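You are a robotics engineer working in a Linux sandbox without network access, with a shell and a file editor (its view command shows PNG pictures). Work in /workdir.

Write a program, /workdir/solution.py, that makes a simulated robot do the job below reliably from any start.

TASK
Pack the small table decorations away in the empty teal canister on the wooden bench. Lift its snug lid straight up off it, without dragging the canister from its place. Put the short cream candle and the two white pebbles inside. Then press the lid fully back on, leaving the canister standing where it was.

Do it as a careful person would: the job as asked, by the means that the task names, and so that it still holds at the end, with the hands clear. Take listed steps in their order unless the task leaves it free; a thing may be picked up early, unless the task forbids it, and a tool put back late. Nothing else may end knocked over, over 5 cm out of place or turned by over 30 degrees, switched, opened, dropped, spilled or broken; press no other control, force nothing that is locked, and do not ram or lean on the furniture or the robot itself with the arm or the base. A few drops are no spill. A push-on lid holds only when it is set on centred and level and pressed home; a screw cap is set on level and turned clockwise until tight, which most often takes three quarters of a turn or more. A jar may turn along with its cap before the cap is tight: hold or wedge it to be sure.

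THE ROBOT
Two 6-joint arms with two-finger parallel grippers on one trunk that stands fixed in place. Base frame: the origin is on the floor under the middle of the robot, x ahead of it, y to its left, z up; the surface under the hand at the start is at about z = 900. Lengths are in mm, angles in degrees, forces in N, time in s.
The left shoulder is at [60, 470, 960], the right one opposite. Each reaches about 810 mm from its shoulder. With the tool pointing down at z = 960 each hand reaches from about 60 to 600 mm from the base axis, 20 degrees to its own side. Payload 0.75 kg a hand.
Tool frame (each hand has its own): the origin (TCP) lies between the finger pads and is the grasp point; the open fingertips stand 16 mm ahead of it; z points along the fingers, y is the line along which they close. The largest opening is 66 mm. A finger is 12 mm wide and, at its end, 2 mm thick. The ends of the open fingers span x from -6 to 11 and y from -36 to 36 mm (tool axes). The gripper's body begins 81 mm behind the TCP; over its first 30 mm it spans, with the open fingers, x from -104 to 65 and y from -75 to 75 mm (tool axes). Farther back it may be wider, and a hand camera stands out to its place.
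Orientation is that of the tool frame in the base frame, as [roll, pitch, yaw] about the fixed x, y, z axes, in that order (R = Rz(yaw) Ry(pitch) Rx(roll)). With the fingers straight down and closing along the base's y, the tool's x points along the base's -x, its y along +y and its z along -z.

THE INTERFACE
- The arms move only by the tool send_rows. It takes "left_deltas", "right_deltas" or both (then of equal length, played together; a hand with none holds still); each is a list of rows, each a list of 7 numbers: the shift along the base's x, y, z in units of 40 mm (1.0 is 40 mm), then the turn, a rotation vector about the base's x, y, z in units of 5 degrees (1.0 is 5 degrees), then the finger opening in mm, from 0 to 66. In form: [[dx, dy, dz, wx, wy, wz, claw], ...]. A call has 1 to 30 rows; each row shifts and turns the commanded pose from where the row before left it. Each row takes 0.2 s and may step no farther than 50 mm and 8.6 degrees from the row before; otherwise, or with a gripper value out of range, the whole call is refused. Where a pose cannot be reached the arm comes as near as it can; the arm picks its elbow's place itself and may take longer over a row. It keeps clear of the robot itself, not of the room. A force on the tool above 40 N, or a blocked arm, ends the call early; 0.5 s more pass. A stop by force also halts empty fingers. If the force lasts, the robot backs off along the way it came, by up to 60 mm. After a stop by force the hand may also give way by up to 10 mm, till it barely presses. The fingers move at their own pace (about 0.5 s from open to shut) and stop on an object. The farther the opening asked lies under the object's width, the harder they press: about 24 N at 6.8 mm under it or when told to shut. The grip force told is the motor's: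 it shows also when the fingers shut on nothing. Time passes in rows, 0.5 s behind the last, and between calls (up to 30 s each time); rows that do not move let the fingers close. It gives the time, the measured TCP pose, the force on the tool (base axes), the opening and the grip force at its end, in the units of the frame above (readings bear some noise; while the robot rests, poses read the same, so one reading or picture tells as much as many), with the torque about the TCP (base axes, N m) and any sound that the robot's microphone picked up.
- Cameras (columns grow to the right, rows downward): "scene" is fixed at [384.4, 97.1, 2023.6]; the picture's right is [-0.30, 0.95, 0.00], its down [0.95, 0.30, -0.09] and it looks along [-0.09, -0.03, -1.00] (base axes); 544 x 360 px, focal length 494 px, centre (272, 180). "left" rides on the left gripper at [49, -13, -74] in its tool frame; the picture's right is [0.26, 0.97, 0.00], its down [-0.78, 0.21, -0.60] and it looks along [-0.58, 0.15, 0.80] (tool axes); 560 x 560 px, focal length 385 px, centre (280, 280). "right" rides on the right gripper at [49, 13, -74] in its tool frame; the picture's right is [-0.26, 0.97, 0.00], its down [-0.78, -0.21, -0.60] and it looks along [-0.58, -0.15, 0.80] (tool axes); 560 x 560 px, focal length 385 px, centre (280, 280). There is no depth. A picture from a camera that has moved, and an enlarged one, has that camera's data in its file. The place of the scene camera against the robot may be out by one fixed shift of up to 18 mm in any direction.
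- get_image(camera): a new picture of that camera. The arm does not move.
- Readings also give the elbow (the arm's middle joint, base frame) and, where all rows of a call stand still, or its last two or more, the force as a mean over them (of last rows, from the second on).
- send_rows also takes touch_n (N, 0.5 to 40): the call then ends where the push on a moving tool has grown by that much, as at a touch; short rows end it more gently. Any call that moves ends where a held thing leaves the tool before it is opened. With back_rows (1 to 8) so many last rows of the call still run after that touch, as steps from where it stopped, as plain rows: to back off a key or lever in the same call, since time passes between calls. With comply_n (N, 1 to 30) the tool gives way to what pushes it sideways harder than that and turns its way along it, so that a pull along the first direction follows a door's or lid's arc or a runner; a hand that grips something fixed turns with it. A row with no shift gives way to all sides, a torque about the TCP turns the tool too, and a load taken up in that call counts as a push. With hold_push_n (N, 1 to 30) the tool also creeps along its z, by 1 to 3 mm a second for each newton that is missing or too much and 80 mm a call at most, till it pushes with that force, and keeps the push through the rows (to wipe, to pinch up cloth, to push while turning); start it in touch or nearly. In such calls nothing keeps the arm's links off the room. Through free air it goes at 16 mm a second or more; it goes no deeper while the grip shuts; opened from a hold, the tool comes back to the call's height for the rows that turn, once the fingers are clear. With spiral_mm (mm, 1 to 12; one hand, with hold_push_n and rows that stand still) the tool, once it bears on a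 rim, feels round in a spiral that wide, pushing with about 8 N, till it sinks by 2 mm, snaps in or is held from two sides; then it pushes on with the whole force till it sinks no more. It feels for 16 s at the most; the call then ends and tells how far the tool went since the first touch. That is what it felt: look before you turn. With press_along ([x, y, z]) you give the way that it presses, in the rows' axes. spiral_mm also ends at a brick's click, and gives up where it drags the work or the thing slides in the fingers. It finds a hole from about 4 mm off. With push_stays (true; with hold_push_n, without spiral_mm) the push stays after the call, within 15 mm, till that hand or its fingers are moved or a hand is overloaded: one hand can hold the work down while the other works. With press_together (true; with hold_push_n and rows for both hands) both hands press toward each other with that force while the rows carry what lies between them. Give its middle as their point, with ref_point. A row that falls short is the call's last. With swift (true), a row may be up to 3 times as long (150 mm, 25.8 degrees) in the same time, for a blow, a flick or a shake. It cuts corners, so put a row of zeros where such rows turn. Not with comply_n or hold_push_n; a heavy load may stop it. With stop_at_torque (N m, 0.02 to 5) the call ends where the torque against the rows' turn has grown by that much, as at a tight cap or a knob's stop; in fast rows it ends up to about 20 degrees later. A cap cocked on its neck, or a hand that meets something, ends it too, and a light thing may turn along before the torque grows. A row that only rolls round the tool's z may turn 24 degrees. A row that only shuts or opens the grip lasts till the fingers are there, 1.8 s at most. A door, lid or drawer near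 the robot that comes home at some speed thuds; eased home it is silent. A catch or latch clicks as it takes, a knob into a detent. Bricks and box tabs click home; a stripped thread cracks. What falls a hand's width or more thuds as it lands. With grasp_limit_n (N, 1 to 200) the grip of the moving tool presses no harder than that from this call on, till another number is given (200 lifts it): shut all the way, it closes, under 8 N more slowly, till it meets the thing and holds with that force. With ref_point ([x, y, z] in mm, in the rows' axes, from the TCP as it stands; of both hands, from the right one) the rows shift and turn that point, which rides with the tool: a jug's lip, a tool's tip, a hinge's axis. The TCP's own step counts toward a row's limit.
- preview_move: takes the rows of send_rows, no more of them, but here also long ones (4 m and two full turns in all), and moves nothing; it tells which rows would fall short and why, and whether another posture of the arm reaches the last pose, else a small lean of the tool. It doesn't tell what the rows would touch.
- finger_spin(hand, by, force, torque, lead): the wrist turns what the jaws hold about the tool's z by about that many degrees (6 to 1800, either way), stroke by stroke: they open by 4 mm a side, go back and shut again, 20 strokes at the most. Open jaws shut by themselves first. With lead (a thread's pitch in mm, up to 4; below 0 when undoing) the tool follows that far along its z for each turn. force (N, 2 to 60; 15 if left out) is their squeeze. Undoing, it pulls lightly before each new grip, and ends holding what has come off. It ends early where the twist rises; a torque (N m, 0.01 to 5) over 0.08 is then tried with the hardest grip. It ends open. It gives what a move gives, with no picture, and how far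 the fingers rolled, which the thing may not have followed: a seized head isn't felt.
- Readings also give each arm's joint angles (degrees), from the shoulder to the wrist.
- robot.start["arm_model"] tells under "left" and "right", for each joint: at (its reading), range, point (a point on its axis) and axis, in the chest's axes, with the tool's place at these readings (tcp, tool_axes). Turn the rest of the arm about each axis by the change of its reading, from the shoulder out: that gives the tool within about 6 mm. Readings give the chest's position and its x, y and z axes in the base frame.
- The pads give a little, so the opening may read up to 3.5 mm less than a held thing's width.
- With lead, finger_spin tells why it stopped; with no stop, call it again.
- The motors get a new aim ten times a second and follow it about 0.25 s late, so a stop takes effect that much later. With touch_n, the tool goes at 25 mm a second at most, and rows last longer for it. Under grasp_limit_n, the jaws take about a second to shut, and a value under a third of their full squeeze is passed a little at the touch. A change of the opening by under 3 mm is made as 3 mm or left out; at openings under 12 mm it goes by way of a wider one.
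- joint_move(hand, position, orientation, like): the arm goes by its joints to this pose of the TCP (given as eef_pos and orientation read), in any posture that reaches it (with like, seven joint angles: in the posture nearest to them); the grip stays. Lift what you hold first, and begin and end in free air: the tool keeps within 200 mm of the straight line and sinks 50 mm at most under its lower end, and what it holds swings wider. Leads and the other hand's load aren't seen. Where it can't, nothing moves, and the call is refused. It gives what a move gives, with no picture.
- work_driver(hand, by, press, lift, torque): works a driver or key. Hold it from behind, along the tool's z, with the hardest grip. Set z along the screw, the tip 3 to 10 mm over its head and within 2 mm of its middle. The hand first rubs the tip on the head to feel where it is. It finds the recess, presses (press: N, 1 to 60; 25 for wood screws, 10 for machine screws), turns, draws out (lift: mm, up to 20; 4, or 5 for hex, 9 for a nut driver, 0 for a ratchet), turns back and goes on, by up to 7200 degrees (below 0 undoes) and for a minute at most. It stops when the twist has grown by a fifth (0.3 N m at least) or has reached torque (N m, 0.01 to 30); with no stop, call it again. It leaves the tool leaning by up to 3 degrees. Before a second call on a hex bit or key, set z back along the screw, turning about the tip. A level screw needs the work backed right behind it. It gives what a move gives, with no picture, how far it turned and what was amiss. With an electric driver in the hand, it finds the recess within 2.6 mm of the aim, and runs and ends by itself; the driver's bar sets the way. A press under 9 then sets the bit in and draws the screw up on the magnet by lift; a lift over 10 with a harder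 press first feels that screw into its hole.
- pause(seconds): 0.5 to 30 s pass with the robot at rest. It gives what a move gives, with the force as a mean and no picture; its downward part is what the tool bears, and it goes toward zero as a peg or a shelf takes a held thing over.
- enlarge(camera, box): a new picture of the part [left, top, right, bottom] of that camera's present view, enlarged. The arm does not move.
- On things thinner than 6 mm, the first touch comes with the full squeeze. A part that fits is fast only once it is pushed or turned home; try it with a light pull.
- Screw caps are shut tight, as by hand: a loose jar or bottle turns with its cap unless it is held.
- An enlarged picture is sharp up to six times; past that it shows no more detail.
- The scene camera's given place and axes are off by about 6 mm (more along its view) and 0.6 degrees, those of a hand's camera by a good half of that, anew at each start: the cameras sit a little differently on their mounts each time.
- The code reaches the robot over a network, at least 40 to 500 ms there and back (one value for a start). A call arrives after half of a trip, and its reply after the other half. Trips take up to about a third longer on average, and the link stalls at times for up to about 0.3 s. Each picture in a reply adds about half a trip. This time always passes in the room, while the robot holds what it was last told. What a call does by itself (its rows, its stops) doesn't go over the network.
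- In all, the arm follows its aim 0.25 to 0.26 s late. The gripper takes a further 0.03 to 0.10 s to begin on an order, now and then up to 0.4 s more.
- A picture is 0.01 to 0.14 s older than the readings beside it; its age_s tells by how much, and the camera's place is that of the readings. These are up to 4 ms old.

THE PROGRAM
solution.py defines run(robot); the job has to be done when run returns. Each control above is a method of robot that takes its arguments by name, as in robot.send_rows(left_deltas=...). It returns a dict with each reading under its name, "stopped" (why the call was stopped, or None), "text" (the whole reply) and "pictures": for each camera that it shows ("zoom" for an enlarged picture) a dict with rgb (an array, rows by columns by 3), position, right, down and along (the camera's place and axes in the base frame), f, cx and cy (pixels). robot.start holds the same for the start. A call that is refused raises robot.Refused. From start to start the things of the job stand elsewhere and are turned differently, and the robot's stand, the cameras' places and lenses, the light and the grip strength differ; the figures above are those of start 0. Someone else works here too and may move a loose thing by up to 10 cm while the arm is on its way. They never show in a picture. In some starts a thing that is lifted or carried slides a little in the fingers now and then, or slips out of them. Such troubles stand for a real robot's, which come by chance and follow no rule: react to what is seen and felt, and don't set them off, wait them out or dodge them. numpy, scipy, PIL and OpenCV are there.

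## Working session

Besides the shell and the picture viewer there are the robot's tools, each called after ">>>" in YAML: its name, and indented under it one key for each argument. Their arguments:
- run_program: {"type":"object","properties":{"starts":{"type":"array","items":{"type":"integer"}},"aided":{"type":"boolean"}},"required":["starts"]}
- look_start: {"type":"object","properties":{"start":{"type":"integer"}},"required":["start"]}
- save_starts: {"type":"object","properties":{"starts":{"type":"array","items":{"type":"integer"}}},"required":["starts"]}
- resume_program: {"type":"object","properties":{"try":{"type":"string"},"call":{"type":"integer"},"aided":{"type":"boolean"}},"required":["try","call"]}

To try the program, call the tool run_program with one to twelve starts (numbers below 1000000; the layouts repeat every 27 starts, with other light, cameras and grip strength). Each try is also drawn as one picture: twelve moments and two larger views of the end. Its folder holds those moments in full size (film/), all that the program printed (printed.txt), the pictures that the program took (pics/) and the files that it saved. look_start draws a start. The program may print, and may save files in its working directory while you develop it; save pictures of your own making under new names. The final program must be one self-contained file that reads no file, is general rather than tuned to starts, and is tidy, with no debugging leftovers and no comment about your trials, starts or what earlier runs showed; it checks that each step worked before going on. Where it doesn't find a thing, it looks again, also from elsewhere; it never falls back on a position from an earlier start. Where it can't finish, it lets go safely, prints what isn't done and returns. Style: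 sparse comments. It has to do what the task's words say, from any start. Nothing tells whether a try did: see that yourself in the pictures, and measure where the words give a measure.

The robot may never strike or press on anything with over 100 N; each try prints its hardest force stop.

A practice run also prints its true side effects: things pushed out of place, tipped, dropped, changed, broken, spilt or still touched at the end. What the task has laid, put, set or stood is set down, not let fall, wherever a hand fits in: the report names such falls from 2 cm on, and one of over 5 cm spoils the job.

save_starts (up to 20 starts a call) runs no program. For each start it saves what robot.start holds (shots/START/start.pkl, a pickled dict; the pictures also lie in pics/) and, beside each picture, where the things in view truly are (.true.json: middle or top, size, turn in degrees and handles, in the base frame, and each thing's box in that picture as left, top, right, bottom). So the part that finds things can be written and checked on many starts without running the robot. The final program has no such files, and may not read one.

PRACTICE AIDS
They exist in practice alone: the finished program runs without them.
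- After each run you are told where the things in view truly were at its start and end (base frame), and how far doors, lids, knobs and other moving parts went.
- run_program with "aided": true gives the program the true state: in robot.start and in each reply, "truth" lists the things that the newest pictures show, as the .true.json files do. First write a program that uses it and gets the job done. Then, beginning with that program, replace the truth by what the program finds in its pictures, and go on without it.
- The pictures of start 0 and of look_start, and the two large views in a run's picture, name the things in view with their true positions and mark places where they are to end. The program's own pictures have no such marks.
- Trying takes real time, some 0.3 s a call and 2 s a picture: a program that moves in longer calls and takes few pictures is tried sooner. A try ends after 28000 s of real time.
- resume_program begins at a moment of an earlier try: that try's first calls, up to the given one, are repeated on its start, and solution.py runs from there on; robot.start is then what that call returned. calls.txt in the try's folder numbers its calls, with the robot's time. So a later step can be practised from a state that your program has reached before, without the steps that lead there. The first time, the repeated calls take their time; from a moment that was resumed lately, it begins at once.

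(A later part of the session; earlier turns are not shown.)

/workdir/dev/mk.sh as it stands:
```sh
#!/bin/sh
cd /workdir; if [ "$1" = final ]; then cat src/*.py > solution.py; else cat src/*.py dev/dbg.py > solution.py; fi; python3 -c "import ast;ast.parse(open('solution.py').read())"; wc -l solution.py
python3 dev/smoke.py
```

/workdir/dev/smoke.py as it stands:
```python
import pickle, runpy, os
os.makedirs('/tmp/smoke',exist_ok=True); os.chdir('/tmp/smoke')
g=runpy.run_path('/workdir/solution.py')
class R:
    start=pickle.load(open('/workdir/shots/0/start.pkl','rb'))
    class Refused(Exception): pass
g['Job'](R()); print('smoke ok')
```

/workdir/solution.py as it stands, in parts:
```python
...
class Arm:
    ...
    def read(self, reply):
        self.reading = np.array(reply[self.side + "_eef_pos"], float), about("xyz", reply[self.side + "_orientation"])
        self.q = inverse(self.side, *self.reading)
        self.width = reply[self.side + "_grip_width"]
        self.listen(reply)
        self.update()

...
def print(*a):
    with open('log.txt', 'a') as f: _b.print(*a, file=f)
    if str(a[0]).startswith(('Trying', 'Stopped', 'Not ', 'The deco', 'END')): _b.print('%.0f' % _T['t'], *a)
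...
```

```bash
cd /workdir && sed -n 1,200p runs/036_start12/log.txt | cut -c1-200 | head -70; ls runs/036_start12 runs/036_start12/film
```

```text
   0.0 set_height [ 0.   0.  26.5]
   0.0 survey lid [ 284.9 -145.9 1021. ] m1.00 | canister [ 284.9 -145.9  900. ] m0.00 | candle [364.1 122.5 930. ] m1.00 | pebble [455.2  66.7 910.5] m1.00 yaw59 sz[35.8 26.7] | pebble [340.8 191.7 9
  12.9   sight#1 right lid [ 284.3 -146.4 1022.1] m1.00 d [-0.6 -0.5  1.1] reg[-14.9  24.2  -9.4]
  16.2   sight#2 right lid [ 283.8 -146.1 1022.6] m1.00 d [-0.5  0.3  0.5] reg[-0.6 -1.3 -0.1]
  25.0    lower to [ 285.5 -144.  1067.7] off [-0.6  0.7  1.4] 1094.6 1091.2 1087.0 1081.8 1077.7 1073.4 1069.1
  26.7    >> ['heard: pop']  p [ 285.4 -144.1 1069.5] w 18.7
  26.7 set_grip 0 -> 18.7 z1069.5
  31.0 pick right lid w18.7 c0.0 p[ 285.5 -144.3 1105. ] swing0 lean-0
  31.0 place c1.5 p[ 327.3 -334.9  946.9] swing-0 lean0
  35.9   held#3 lid [ 325.5 -334.1  925.7] m1.00 dhold [ 0.3 -0.6 -2. ] tilt [ 0.3  0.1 -0. ]  reg[-0.7 -0.1 -1. ]
  43.4    lower to [ 327.3 -334.5  943.9] off [ 0.1 -0.   1.3] 966.0 962.7 959.5 954.6 952.1 948.1 945.2
  45.8 set_grip 37 -> 36.4 z945.0
  50.9 survey lid [ 326.3 -337.2  900. ] m1.00 | canister [ 285.5 -146.9  900. ] m1.00 | candle [364.1 122.5 930. ] m1.00 | pebble [455.2  66.7 910.5] m1.00 yaw60 sz[35.9 26.8] | pebble [340.8 191.7 9
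  64.1   sight#4 right candle [362.7 121.9 931.3] m0.97 d [-1.4 -0.6  1.3] reg[-3.2 -0.3 -1. ]
  66.6   sight#5 right candle [362.7 122.3 930.7] m0.97 d [ 0.1  0.3 -0.7] reg[ 0.5 -0.1  1. ]
  75.2    lower to [359.6 118.6 960.5] off [0.4 0.  0.4] 982.2 979.1 974.1 971.9 968.3 964.3 960.9
  76.7 set_grip 0 -> 42.6 z960.8
  79.5    >> [] stopped in row 7 (right hand): the held thing left the tool; the commanded pose is now the measured one p [361.  117.7 987.7] w 0.0
  81.0 set_grip 20 -> 20.0 z987.6
   !! pick the candle slipped out of the fingers
Trying again: the candle slipped out of the fingers.
  93.6 survey lid [ 326.3 -337.2  900. ] m1.00 | canister [ 285.5 -146.9  900. ] m1.00 | candle [365.7 120.5 930. ] m1.00 | pebble [455.2  66.7 910.5] m1.00 yaw60 sz[35.9 26.7] | pebble [340.9 191.6 9
 106.1   sight#6 right candle [364.1 120.  931.5] m1.00 d [-1.5 -0.5  1.5] reg[ 0.1  0.  -0.4]
 108.6   sight#7 right candle [364.3 120.7 930.6] m0.88 d [ 0.1  0.8 -0.9] reg[ 0.3 -0.4  0.3]
 117.0    lower to [362.3 117.4 960.8] off [-0.  -0.   1.4] 983.5 983.2 972.9 970.8 969.2 964.9 962.2
 118.5 set_grip 0 -> 42.6 z961.7
 120.7   held#8 candle [362.4 120.2 950.6] m0.88 dhold [-0.7 -0.1 -0. ] tilt [-0.1 -0.4  0.1]  reg[-0.  -0.7  0.2]
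 120.7 pick right candle w42.6 c0.0 p[360.  116.8 981.2] swing0 lean37
 120.7 way_in c9.0 p[ 302.7 -154.9 1029.6] swing-72 lean36 item[20.4 -9.7 99. ]
 128.5   held#9 candle [ 282.4 -147.  1084.4] m0.92 dhold [ 3.6 -0.1  0. ] tilt [ 0.3 -0.8 -0.2]  reg[ 0.1 -2.   0.7]
 128.5   sight#10 right canister [ 283.2 -147.7  902. ] m0.54 d [-2.3 -0.7  2. ] reg[ 0.1 -2.   0.7]
 128.5 way_in c8.6 p[ 300.4 -155.6 1031.6] swing-72 lean36 item[17.8 -8.5 96.8]
 139.4    lower to [ 300.4 -155.6 1031.6] off [-0.6  0.9 -0.9] 1053.6 1045.7 1044.9 1041.1 1036.5 1030.6
 140.9 set_grip 50 -> 49.5 z1030.2
 142.4 set_grip 30 -> 30.6 z1030.1
 150.4 survey lid [ 326.3 -337.2  900. ] m1.00 | canister [ 283.2 -147.7  902. ] m0.54 | pebble [455.1  66.6 910.5] m1.00 yaw60 sz[35.8 26.8] | pebble [340.8 191.7 910.5] m1.00 yaw11 sz[35.7 29.5]
 157.7   sight#11 left pebble [341.9 192.1 910.5] m1.00 yaw8 sz[41.  30.9] d [1.1 0.4 0. ] reg[ -4.  -10.    0.9]
 160.4   sight#12 left pebble [342.5 192.2 910.5] m0.94 yaw9 sz[40.8 31.3] d [0.6 0.1 0. ] reg[ 0.1  0.1 -0.6]
 168.9    lower to [340.5 191.9 921.2] off [ 0.2  0.2 -0.1] 945.3 941.6 938.0 933.3 929.1 924.6 921.2
 170.4 set_grip 0 -> 28.5 z920.6
 172.5 pick left pebble w28.5 c0.0 p[342.9 193.  946.5] swing50 lean25
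 172.5 place c0.6 p[303.   21.3 920.5] swing-20 lean25
 172.5 way_in cinf p[ 286.  -146.5 1030.3] swing-90 lean0 item[  5.6   2.3 118.5]
 185.2    lower to [303.   21.3 919.5] off [ 0.3 -0.1  0.8] 939.5 936.5 933.2 930.9 927.2 923.6 920.3
 187.6 set_grip 46 -> 45.8 z920.8
 203.7   sight#13 right pebble [304.6  24.9 910.4] m0.95 yaw97 sz[38.8 30.6] d [1.  5.1 0. ] reg[-0.1 -1.  -0.1]
 206.8   sight#14 right pebble [304.5  24.9 910.4] m0.98 yaw98 sz[38.6 30.7] d [-0.1 -0.   0. ] reg[ 0.2 -0.2 -0.2]
 218.3    lower to [304.4  25.6 921.3] off [ 0.4 -0.9 -2.1] 953.8 952.8 953.2 940.6 939.1 939.7 930.8 925.4 919.2
 219.8 set_grip 0 -> 28.1 z919.0
 221.9 pick right pebble w28.1 c0.0 p[306.3  22.9 941.8] swing40 lean10
 221.9 way_in c14.2 p[ 275.6 -127.  1014.4] swing57 lean24 item[ -8.5  23.1 104.2]
 228.3   sight#15 right canister [ 284.2 -146.5  901.3] m0.97 d [ 1.   1.1 -0.7] reg[0.  0.3 0.6]
 228.3 way_in c13.0 p[ 276.4 -125.1 1011.9] swing57 lean24 item[ -8.8  23.9 102.4]
 237.2    lower to [ 276.4 -125.1 1011.9] off [ 0.5  0.1 -0.3] 1030.6 1026.6 1022.1 1016.7 1011.7
 238.5 set_grip 35 -> 34.5 z1011.2
 240.0 set_grip 16 -> 15.5 z1010.3
 250.0 survey lid [ 326.3 -337.2  900. ] m1.00 | canister [ 284.2 -146.5  901.3] m0.97 | pebble [455.2  66.7 910.5] m1.00 yaw60 sz[35.9 26.8]
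 259.2   sight#16 left pebble [455.4  66.8 910.5] m1.00 yaw56 sz[40.8 26.9] d [0.2 0.1 0. ] reg[ 0.9 -3.3  2.8]
 262.1   sight#17 left pebble [455.6  66.4 910.5] m1.00 yaw57 sz[41.  26.6] d [ 0.2 -0.4  0. ] reg[-0.3  0.2  0.1]
 271.1    lower to [454.   65.2 921.2] off [-0.9  0.5 -2.4] 943.7 942.1 935.3 932.7 931.3 925.2 918.9
 272.6 set_grip 0 -> 26.7 z918.9
 274.8 pick left pebble w26.7 c0.0 p[454.2  65.7 947.4] swing81 lean25
 274.8 place c0.8 p[304.5  22.2 918.7] swing-40 lean25
 274.8 way_in cinf p[ 287.  -145.4 1029.6] swing-90 lean0 item[  4.2   1.7 119.8]
 288.7    lower to [304.5  22.2 917.7] off [ 0.9 -0.7  1.5] 937.0 932.2 929.5 925.5 921.2 919.2
 291.1 set_grip 45 -> 44.6 z919.5
 306.8   sight#18 right pebble [305.3  19.2 910.4] m1.00 yaw103 sz[39.9 26.3] d [ 0.2 -0.   0. ] reg[ 0.  -0.1 -0. ]
 309.1   sight#19 right pebble [304.7  19.3 910.4] m0.95 yaw103 sz[39.6 26.3] d [-0.6  0.1  0. ] reg[ 0.2  0.  -0. ]
 321.2    lower to [304.6  20.1 921.3] off [0.2 0.6 0.4] 949.5 948.3 944.6 938.0 933.9 930.6 926.2 921.7
 322.7 set_grip 0 -> 24.7 z920.1
runs/036_start12:
calls.txt
film
film.png
fit001.pkl
fit001_lid.jpg
fit002.pkl
fit002_lid.jpg
fit003.pkl
fit003_held.jpg
fit004.pkl
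fit004_candle.jpg
fit005.pkl
fit005_candle.jpg
fit006.pkl
fit006_candle.jpg
fit007.pkl
fit007_candle.jpg
fit008.pkl
fit008_held.jpg
fit009.pkl
fit009_held.jpg
fit010.pkl
fit010_canister.jpg
fit011.pkl
fit011_pebble.jpg
fit012.pkl
fit012_pebble.jpg
fit013.pkl
fit013_pebble.jpg
fit014.pkl
fit014_pebble.jpg
fit015.pkl
fit015_canister.jpg
fit016.pkl
fit016_pebble.jpg
fit017.pkl
fit017_pebble.jpg
fit018.pkl
fit018_pebble.jpg
fit019.pkl
fit019_pebble.jpg
fit020.pkl
fit020_canister.jpg
fit021.pkl
fit021_canister.jpg
fit022.pkl
fit022_canister.jpg
fit023.pkl
fit023_lid.jpg
fit024.pkl
fit024_lid.jpg
fit025.pkl
fit025_held.jpg
fit026.pkl
fit026_lid.jpg
log.txt
moves.pkl
pics
printed.txt
solution.py
trace.txt

runs/036_start12/film:
00_0s.png
01_19s.png
02_42s.png
03_67s.png
04_94s.png
05_128s.png
06_151s.png
07_189s.png
08_242s.png
09_299s.png
10_353s.png
11_413s.png
```

View /workdir/runs/036_start12/film.png

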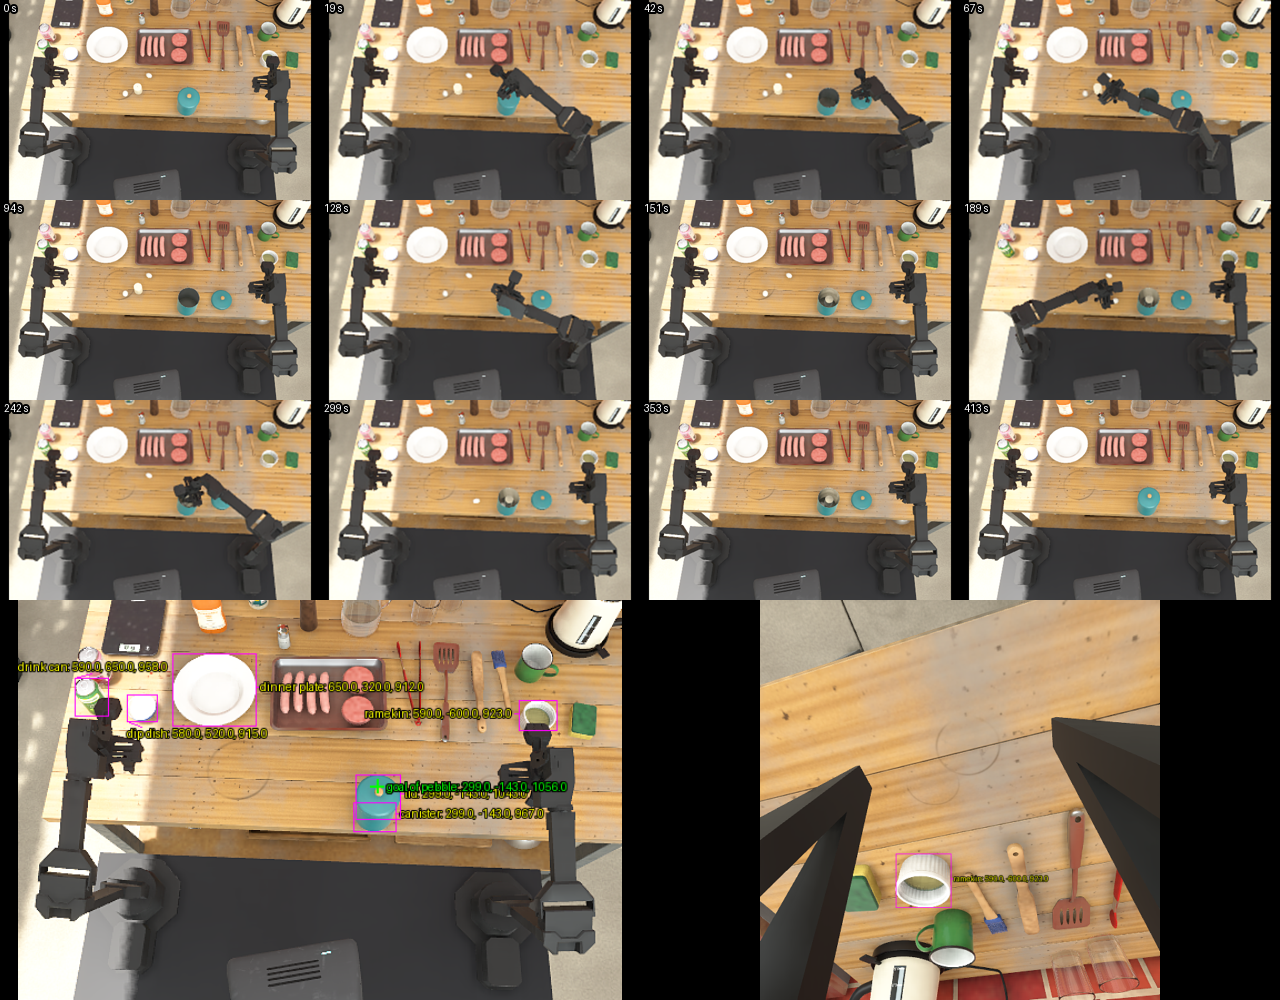

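```bash
cd /workdir && dev/mk.sh final && python3 -m pyflakes solution.py 2>&1 | head; grep -n "#" solution.py; grep -n "open(\|print(" solution.py; sed -n 50,66p solution.py; md5sum solution.py
```

```text
1270 solution.py
smoke ok
python3.13: No module named pyflakes
208:# Each kind as convex solids, with the tone that is higher on the solid than round it.
386:# For each joint: the tool's travel for one degree, and the servo's stiffness in N mm a degree.
449:# The fingers' rail, the two camera housings and the motor of the right hand, in its frame; the left mirrors it.
927:# How far each hand should lean to take each kind; the left one has farther to reach afterwards.
930:# Costs of a plan beyond which the other hand is asked.
981:    # Finding things
1031:        # What slipped away over the open canister and is nowhere on the bench has fallen in.
1073:    # Moving things
1147:    # The steps of the job
1213:            # It lies on the others, still between the fingers.
1246:        # The fingers open under the push and end it on the lid's top, so that they cannot pull the lid loose again.
969:                print(f"Trying again: {setback}.")
1269:            print(f"Stopped: {trouble}.")
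1270:    print(job.report())
    return np.degrees(np.arccos(np.minimum(abs(v[..., 2]), 1)))


def at_height(p, z):
    return np.array([p[0], p[1], z], float)


def apart(a, b):
    return np.hypot(a[..., 0] - b[..., 0], a[..., 1] - b[..., 1])

class View:
    """A picture and its camera's pose; pixel (0, 0) is the middle of the first pixel."""

    def __init__(self, picture, position=None, axes=None):
        self.picture = picture
        self.rgb = np.ascontiguousarray(picture["rgb"])
        self.f = picture["f"]
e988fa78e99766e27b4a58ed9d0ede55  solution.py
```

```bash
cd /workdir && python3 - <<'E'
import glob
fs=sorted(glob.glob('src/*.py'))
for i,f in enumerate(fs):
    s=open(f).read().strip('\n')+'\n'
    open(f,'w').write(s if i==0 else '\n\n'+s)
E
dev/mk.sh final && python3 - <<'E'
import re
s=open('/workdir/solution.py').read()
L=s.split('\n')
print('triple blanks', [i for i in range(len(L)-2) if L[i]==L[i+1]==L[i+2]==''])
print('tight defs', [(i+1,L[i]) for i in range(2,len(L)) if re.match(r'(def |class |@)',L[i]) and not L[i-1].startswith('@') and (L[i-1] or L[i-2])])
print('trailing', [i for i,l in enumerate(L) if l!=l.rstrip()], 'max', max(map(len,L)))
E
md5sum solution.py
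```

```text
1270 solution.py
smoke ok
triple blanks []
tight defs []
trailing [] max 120
1c075994f27ee5c7e0b32f6e63185959  solution.py
```

>>> run_program:
  starts: [20,21,22,23,24,25,26]

```text
start 20: the program ran to its end; ended at 344 s after 214 calls; force stops 0; side effects: none; picture: runs/037_start20/film.png
truly, at the start (base frame, mm): canister middle [426.0, -15.0, 967.0], turned -175.0 degrees; candle middle [532.0, 370.0, 934.0], turned -41.0 degrees; pebble middle [440.0, 196.0, 910.0], turned 163.0 degrees; pebble middle [499.0, 241.0, 911.0], turned 150.0 degrees
truly, at the end (base frame, mm): canister middle [426.0, -16.0, 967.0], turned -174.0 degrees; candle middle [448.0, -22.0, 938.0], turned -51.0 degrees; pebble middle [427.0, -51.0, 920.0], turned -176.0 degrees
Trying again: the lid slipped out of the fingers.
The decorations are packed and the lid is on.

start 21: the program ran to its end; ended at 402 s after 256 calls; force stops 0; side effects: none; picture: runs/037_start21/film.png
truly, at the start (base frame, mm): canister middle [391.0, -84.0, 967.0], turned 8.0 degrees; candle middle [446.0, 324.0, 934.0], turned 160.0 degrees; pebble middle [453.0, 32.0, 910.0], turned -11.0 degrees; pebble middle [440.0, 141.0, 911.0], turned -135.0 degrees; ramekin middle [590.0, -500.0, 923.0], turned -90.0 degrees; dip dish middle [580.0, 620.0, 915.0], turned -90.0 degrees; lid middle [391.0, -84.0, 1043.0], turned 8.0 degrees; sponge middle [590.0, -630.0, 916.0]; dinner plate middle [650.0, 420.0, 912.0], turned -90.0 degrees; drink can middle [590.0, 750.0, 958.0], turned -70.0 degrees
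truly, at the end (base frame, mm): canister middle [391.0, -84.0, 967.0], turned 8.0 degrees; pebble middle [414.0, -55.0, 914.0], turned -42.0 degrees; ramekin middle [590.0, -500.0, 923.0], turned -90.0 degrees; sponge middle [590.0, -630.0, 916.0]; lid middle [391.0, -84.0, 1043.0], turned 17.0 degrees; dinner plate middle [650.0, 420.0, 912.0], turned -90.0 degrees
The decorations are packed and the lid is on.

start 22: the program ran to its end; ended at 455 s after 271 calls; force stops 0; side effects: none; picture: runs/037_start22/film.png
truly, at the start (base frame, mm): canister middle [394.0, -120.0, 967.0], turned -10.0 degrees; candle middle [412.0, 244.0, 934.0], turned -21.0 degrees; pebble middle [462.0, 109.0, 910.0], turned 55.0 degrees; pebble middle [362.0, 182.0, 911.0], turned 103.0 degrees; lid middle [394.0, -120.0, 1043.0], turned -10.0 degrees; dip dish middle [580.0, 570.0, 915.0], turned -90.0 degrees; ramekin middle [590.0, -550.0, 923.0], turned -90.0 degrees; fifth drink can ring pull middle [595.0, 702.0, 1014.0], turned to -0.0 degrees (shut 0.0, open 100.0); drink can middle [590.0, 700.0, 958.0], turned -70.0 degrees; sponge middle [590.0, -680.0, 916.0]; dinner plate middle [650.0, 370.0, 912.0], turned -90.0 degrees
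truly, at the end (base frame, mm): canister middle [394.0, -121.0, 967.0], turned -10.0 degrees; candle middle [396.0, -130.0, 938.0], turned -159.0 degrees; pebble middle [367.0, -99.0, 916.0], turned -112.0 degrees; pebble middle [395.0, -89.0, 915.0], turned -80.0 degrees; lid middle [394.0, -121.0, 1043.0], turned -11.0 degrees; ramekin middle [590.0, -550.0, 923.0], turned -90.0 degrees; sponge middle [590.0, -680.0, 916.0]; dinner plate middle [650.0, 370.0, 912.0], turned -90.0 degrees
truly, parts that move: fifth drink can ring pull turns from 0 (shut) to 100 (open) degrees: -0 at the start, -0 to -0 on the way, -0 at the end
Trying again: the candle is not where it was.
The decorations are packed and the lid is on.

start 23: the program ran to its end; ended at 402 s after 261 calls; force stops 0; side effects: none; picture: runs/037_start23/film.png
truly, at the start (base frame, mm): canister middle [466.0, -82.0, 967.0], turned -146.0 degrees; candle middle [536.0, 184.0, 934.0], turned -150.0 degrees; pebble middle [521.0, 87.0, 910.0], turned -146.0 degrees; pebble middle [359.0, 108.0, 911.0], turned -77.0 degrees; ramekin middle [640.0, -450.0, 923.0], turned -90.0 degrees; sponge middle [640.0, -580.0, 916.0]; lid middle [466.0, -82.0, 1043.0], turned -146.0 degrees
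truly, at the end (base frame, mm): canister middle [466.0, -81.0, 967.0], turned -146.0 degrees; candle middle [459.0, -55.0, 938.0], turned -114.0 degrees; pebble middle [495.0, -88.0, 914.0], turned -23.0 degrees; pebble middle [466.0, -108.0, 915.0], turned -105.0 degrees; ramekin middle [640.0, -450.0, 923.0], turned -90.0 degrees; sponge middle [640.0, -580.0, 916.0]; lid middle [466.0, -81.0, 1043.0], turned -155.0 degrees
The decorations are packed and the lid is on.

start 24: the program ran to its end; ended at 316 s after 200 calls; force stops 0; side effects: none; picture: runs/037_start24/film.png
truly, at the start (base frame, mm): canister middle [347.0, -161.0, 967.0], turned 47.0 degrees; candle middle [366.0, 128.0, 934.0], turned -38.0 degrees; pebble middle [470.0, 21.0, 910.0], turned -86.0 degrees; pebble middle [277.0, 108.0, 911.0], turned 47.0 degrees; lid middle [347.0, -161.0, 1043.0], turned 47.0 degrees; dip dish middle [580.0, 570.0, 915.0], turned -90.0 degrees; ramekin middle [590.0, -550.0, 923.0], turned -90.0 degrees; fifth drink can ring pull middle [595.0, 702.0, 1014.0], turned to -0.0 degrees (shut 0.0, open 100.0); drink can middle [590.0, 700.0, 958.0], turned -70.0 degrees; sponge middle [590.0, -680.0, 916.0]; dinner plate middle [650.0, 370.0, 912.0], turned -90.0 degrees
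truly, at the end (base frame, mm): canister middle [345.0, -160.0, 967.0], turned 46.0 degrees; candle middle [327.0, -140.0, 938.0], turned 22.0 degrees; pebble middle [361.0, -136.0, 918.0], turned -103.0 degrees; lid middle [345.0, -160.0, 1043.0], turned 56.0 degrees; ramekin middle [590.0, -550.0, 923.0], turned -90.0 degrees; sponge middle [590.0, -680.0, 916.0]; dinner plate middle [650.0, 370.0, 912.0], turned -90.0 degrees
truly, parts that move: fifth drink can ring pull turns from 0 (shut) to 100 (open) degrees: -0 at the start, -0 to -0 on the way, -0 at the end
The decorations are packed and the lid is on.

start 25: the program ran to its end; ended at 381 s after 255 calls; force stops 0; side effects: none; picture: runs/037_start25/film.png
truly, at the start (base frame, mm): canister middle [442.0, -34.0, 967.0], turned -2.0 degrees; candle middle [435.0, 243.0, 934.0], turned -167.0 degrees; pebble middle [543.0, 62.0, 910.0], turned 144.0 degrees; pebble middle [358.0, 187.0, 911.0], turned -29.0 degrees; ramekin middle [640.0, -550.0, 923.0], turned -90.0 degrees; dip dish middle [630.0, 570.0, 915.0], turned -90.0 degrees; fifth drink can ring pull middle [645.0, 702.0, 1014.0], turned to -0.0 degrees (shut 0.0, open 100.0)
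truly, at the end (base frame, mm): canister middle [441.0, -35.0, 967.0], turned -2.0 degrees; candle middle [426.0, -43.0, 943.0], turned 122.0 degrees; pebble middle [430.0, -8.0, 914.0], turned -21.0 degrees; pebble middle [467.0, -17.0, 915.0], turned -164.0 degrees; ramekin middle [640.0, -550.0, 923.0], turned -90.0 degrees; dip dish middle [630.0, 570.0, 915.0], turned -90.0 degrees
truly, parts that move: fifth drink can ring pull turns from 0 (shut) to 100 (open) degrees: -0 at the start, -0 to -0 on the way, -0 at the end
The decorations are packed and the lid is on.

start 26: the program ran to its end; ended at 529 s after 309 calls; force stops 0; side effects: none; picture: runs/037_start26/film.png
truly, at the start (base frame, mm): candle middle [519.0, 308.0, 934.0], turned -7.0 degrees; pebble middle [526.0, 75.0, 910.0], turned 39.0 degrees; pebble middle [408.0, 244.0, 911.0], turned 101.0 degrees; ramekin middle [640.0, -500.0, 923.0], turned -90.0 degrees; dip dish middle [630.0, 620.0, 915.0], turned -90.0 degrees; lid middle [471.0, -76.0, 1043.0], turned -6.0 degrees; sponge middle [640.0, -630.0, 916.0]
truly, at the end (base frame, mm): canister middle [471.0, -77.0, 967.0], turned -6.0 degrees; candle middle [496.0, -77.0, 938.0], turned -60.0 degrees; pebble middle [461.0, -52.0, 914.0], turned 74.0 degrees; pebble middle [456.0, -99.0, 915.0], turned -77.0 degrees; ramekin middle [640.0, -500.0, 923.0], turned -90.0 degrees; sponge middle [640.0, -630.0, 916.0]; lid middle [471.0, -77.0, 1043.0], turned 8.0 degrees; dip dish middle [630.0, 620.0, 915.0], turned -90.0 degrees
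truly, parts that move: fifth drink can ring pull turns from 0 (shut) to 100 (open) degrees: -0 at the start, -0 to -0 on the way, -0 at the end
Trying again: the candle slipped out of the fingers.
Trying again: the lid slipped out of the fingers.
The decorations are packed and the lid is on.
```

View /workdir/runs/037_start20/film.png

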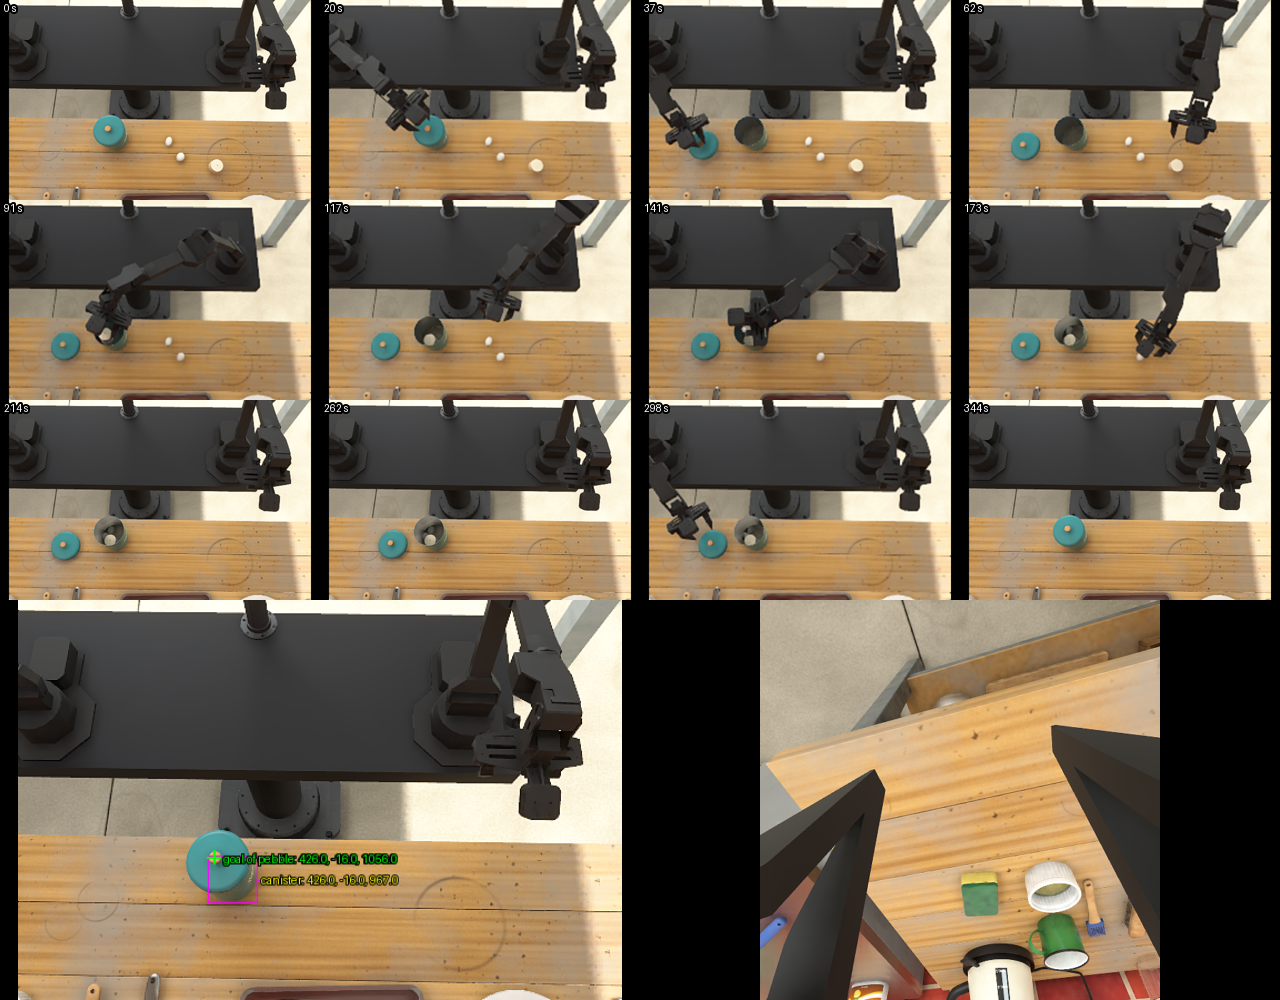

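View /workdir/runs/037_start25/film.png

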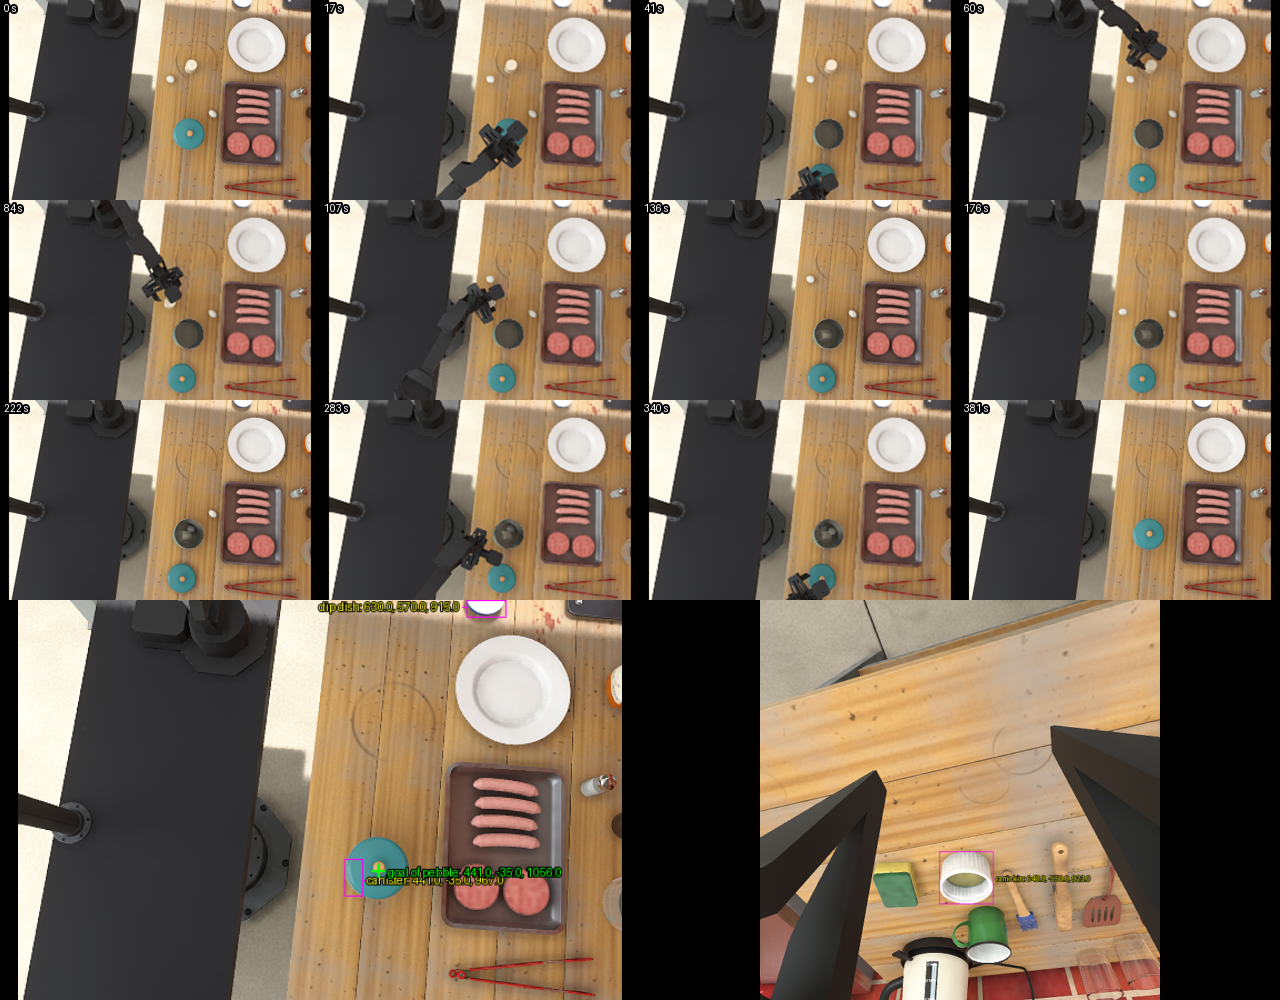

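```bash
cd /workdir && for s in 20 21 22 26; do echo == $s; ls runs/037_start$s/pics | grep png | tr '\n' ' '; echo; done; head -5 runs/037_start20/calls.txt; grep -n -i "left the tool\|stopped" runs/037_start*/calls.txt | cut -c1-260
```

```text
== 20
000_left.png 000_right.png 000_scene.png 001_scene.png 002_zoom.png 003_zoom.png 004_zoom.png 005_zoom.png 006_zoom.png 007_zoom.png 008_zoom.png 009_left.png 010_right.png 011_scene.png 012_zoom.png 015_right.png 017_right.png 035_right.png 048_scene.png 049_zoom.png 050_zoom.png 051_zoom.png 054_left.png 056_left.png 069_left.png 073_left.png 089_scene.png 090_zoom.png 091_zoom.png 094_left.png 096_left.png 110_left.png 127_scene.png 128_zoom.png 129_zoom.png 131_left.png 134_left.png 147_left.png 162_scene.png 163_zoom.png 164_zoom.png 166_right.png 169_right.png 171_right.png 173_right.png 192_scene.png 193_zoom.png 194_scene.png 196_left.png 198_left.png 202_right.png 204_right.png 206_right.png 209_right.png 224_right.png 243_right.png 245_scene.png 
== 21
000_left.png 000_right.png 000_scene.png 001_scene.png 002_zoom.png 003_zoom.png 004_zoom.png 005_zoom.png 006_zoom.png 007_zoom.png 008_zoom.png 009_zoom.png 010_left.png 011_right.png 013_scene.png 016_right.png 018_right.png 036_right.png 050_scene.png 053_left.png 055_left.png 068_left.png 071_left.png 091_right.png 093_right.png 105_right.png 108_right.png 123_scene.png 126_left.png 128_left.png 142_left.png 157_right.png 159_right.png 173_right.png 188_scene.png 190_left.png 192_left.png 205_left.png 220_right.png 222_right.png 235_right.png 250_scene.png 252_right.png 254_right.png 256_right.png 258_right.png 273_right.png 290_right.png 292_scene.png 
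== 22
000_left.png 000_right.png 000_scene.png 001_scene.png 002_zoom.png 003_zoom.png 004_zoom.png 005_zoom.png 006_zoom.png 007_zoom.png 008_zoom.png 009_left.png 011_right.png 012_scene.png 013_zoom.png 016_right.png 018_right.png 036_right.png 050_scene.png 051_zoom.png 052_zoom.png 055_left.png 058_left.png 061_scene.png 062_zoom.png 065_left.png 067_left.png 080_left.png 083_left.png 103_right.png 105_right.png 119_right.png 122_right.png 138_scene.png 139_zoom.png 141_left.png 144_left.png 157_left.png 172_right.png 175_right.png 188_right.png 203_scene.png 204_zoom.png 206_left.png 208_left.png 222_left.png 236_right.png 238_right.png 252_right.png 267_scene.png 269_right.png 271_right.png 273_right.png 275_right.png 290_right.png 308_right.png 310_scene.png 
== 26
000_left.png 000_right.png 000_scene.png 001_scene.png 002_zoom.png 003_zoom.png 004_zoom.png 005_zoom.png 006_zoom.png 007_zoom.png 008_left.png 010_right.png 011_scene.png 012_zoom.png 015_right.png 017_right.png 035_right.png 052_scene.png 053_zoom.png 054_zoom.png 057_left.png 059_left.png 073_left.png 076_left.png 096_right.png 098_right.png 118_scene.png 119_zoom.png 122_right.png 124_right.png 136_right.png 139_right.png 155_scene.png 156_zoom.png 158_left.png 160_left.png 174_left.png 188_right.png 190_right.png 204_right.png 219_scene.png 220_zoom.png 222_left.png 224_left.png 238_left.png 252_right.png 254_right.png 268_right.png 283_scene.png 284_zoom.png 286_right.png 288_right.png 290_right.png 292_right.png 308_scene.png 309_zoom.png 311_right.png 313_right.png 315_right.png 317_right.png 332_right.png 348_right.png 350_scene.png 
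1 0.1 s get_image
2 1.1 s enlarge
3 1.5 s enlarge
4 1.8 s enlarge
5 2.0 s enlarge
```

```bash
cd /workdir && sed -n 150,175p runs/037_start20/calls.txt | tr '\n' ';'; echo; cat dev/cat.py; python3 - <<'E'
import glob,cv2,numpy as np
rows=[]
for s in range(20,27):
    d=f'/workdir/runs/037_start{s}/pics/'
    r=sorted(glob.glob(d+'*_right.png')); sc=sorted(glob.glob(d+'*_scene.png'))
    # hand picture over the open canister just before the lid is fetched, and the last hand picture
    n=int(sc[-2].split('/')[-1][:3])
    after=[f for f in r if int(f.split('/')[-1][:3])>n]
    a=after[0] if s!=20 else d+'166_right.png'
    ims=[cv2.resize(cv2.imread(f),(280,280),interpolation=cv2.INTER_AREA) for f in (a,r[-1])]
    for im in ims: cv2.putText(im,str(s),(5,25),0,0.8,(0,0,255),2)
    rows.append(np.vstack(ims))
cv2.imwrite('/workdir/dev/v.png',np.hstack(rows))
E
```

```text
150 238.9 s send_rows;151 239.7 s send_rows;152 240.6 s send_rows;153 241.6 s send_rows;154 242.5 s send_rows;155 243.4 s send_rows;156 244.3 s send_rows;157 245.8 s send_rows;158 247.3 s send_rows;159 248.8 s send_rows;160 250.3 s send_rows;161 253.5 s send_rows;162 255.4 s send_rows;163 256.7 s send_rows;164 262.3 s send_rows;165 262.4 s get_image;166 265.2 s enlarge;167 265.6 s get_image;168 271.3 s send_rows;169 271.5 s get_image;170 275.4 s send_rows;171 275.6 s get_image;172 281.8 s send_rows;173 287.4 s send_rows;174 287.6 s get_image;175 289.5 s send_rows;
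import sys
from PIL import Image,ImageDraw
out=sys.argv[1];n=int(sys.argv[2]);fs=sys.argv[3:]
ims=[Image.open(f).convert('RGB') for f in fs]
w=max(i.width for i in ims);h=max(i.height for i in ims)
W=Image.new('RGB',(w*min(n,len(ims)),h*((len(ims)+n-1)//n)))
for k,i in enumerate(ims):
    ImageDraw.Draw(i).text((4,4),fs[k].split('/')[-1],fill='red');W.paste(i,(w*(k%n),h*(k//n)))
if W.width>1700: W=W.resize((1700,W.height*1700//W.width),Image.LANCZOS)
W.save(out)
```

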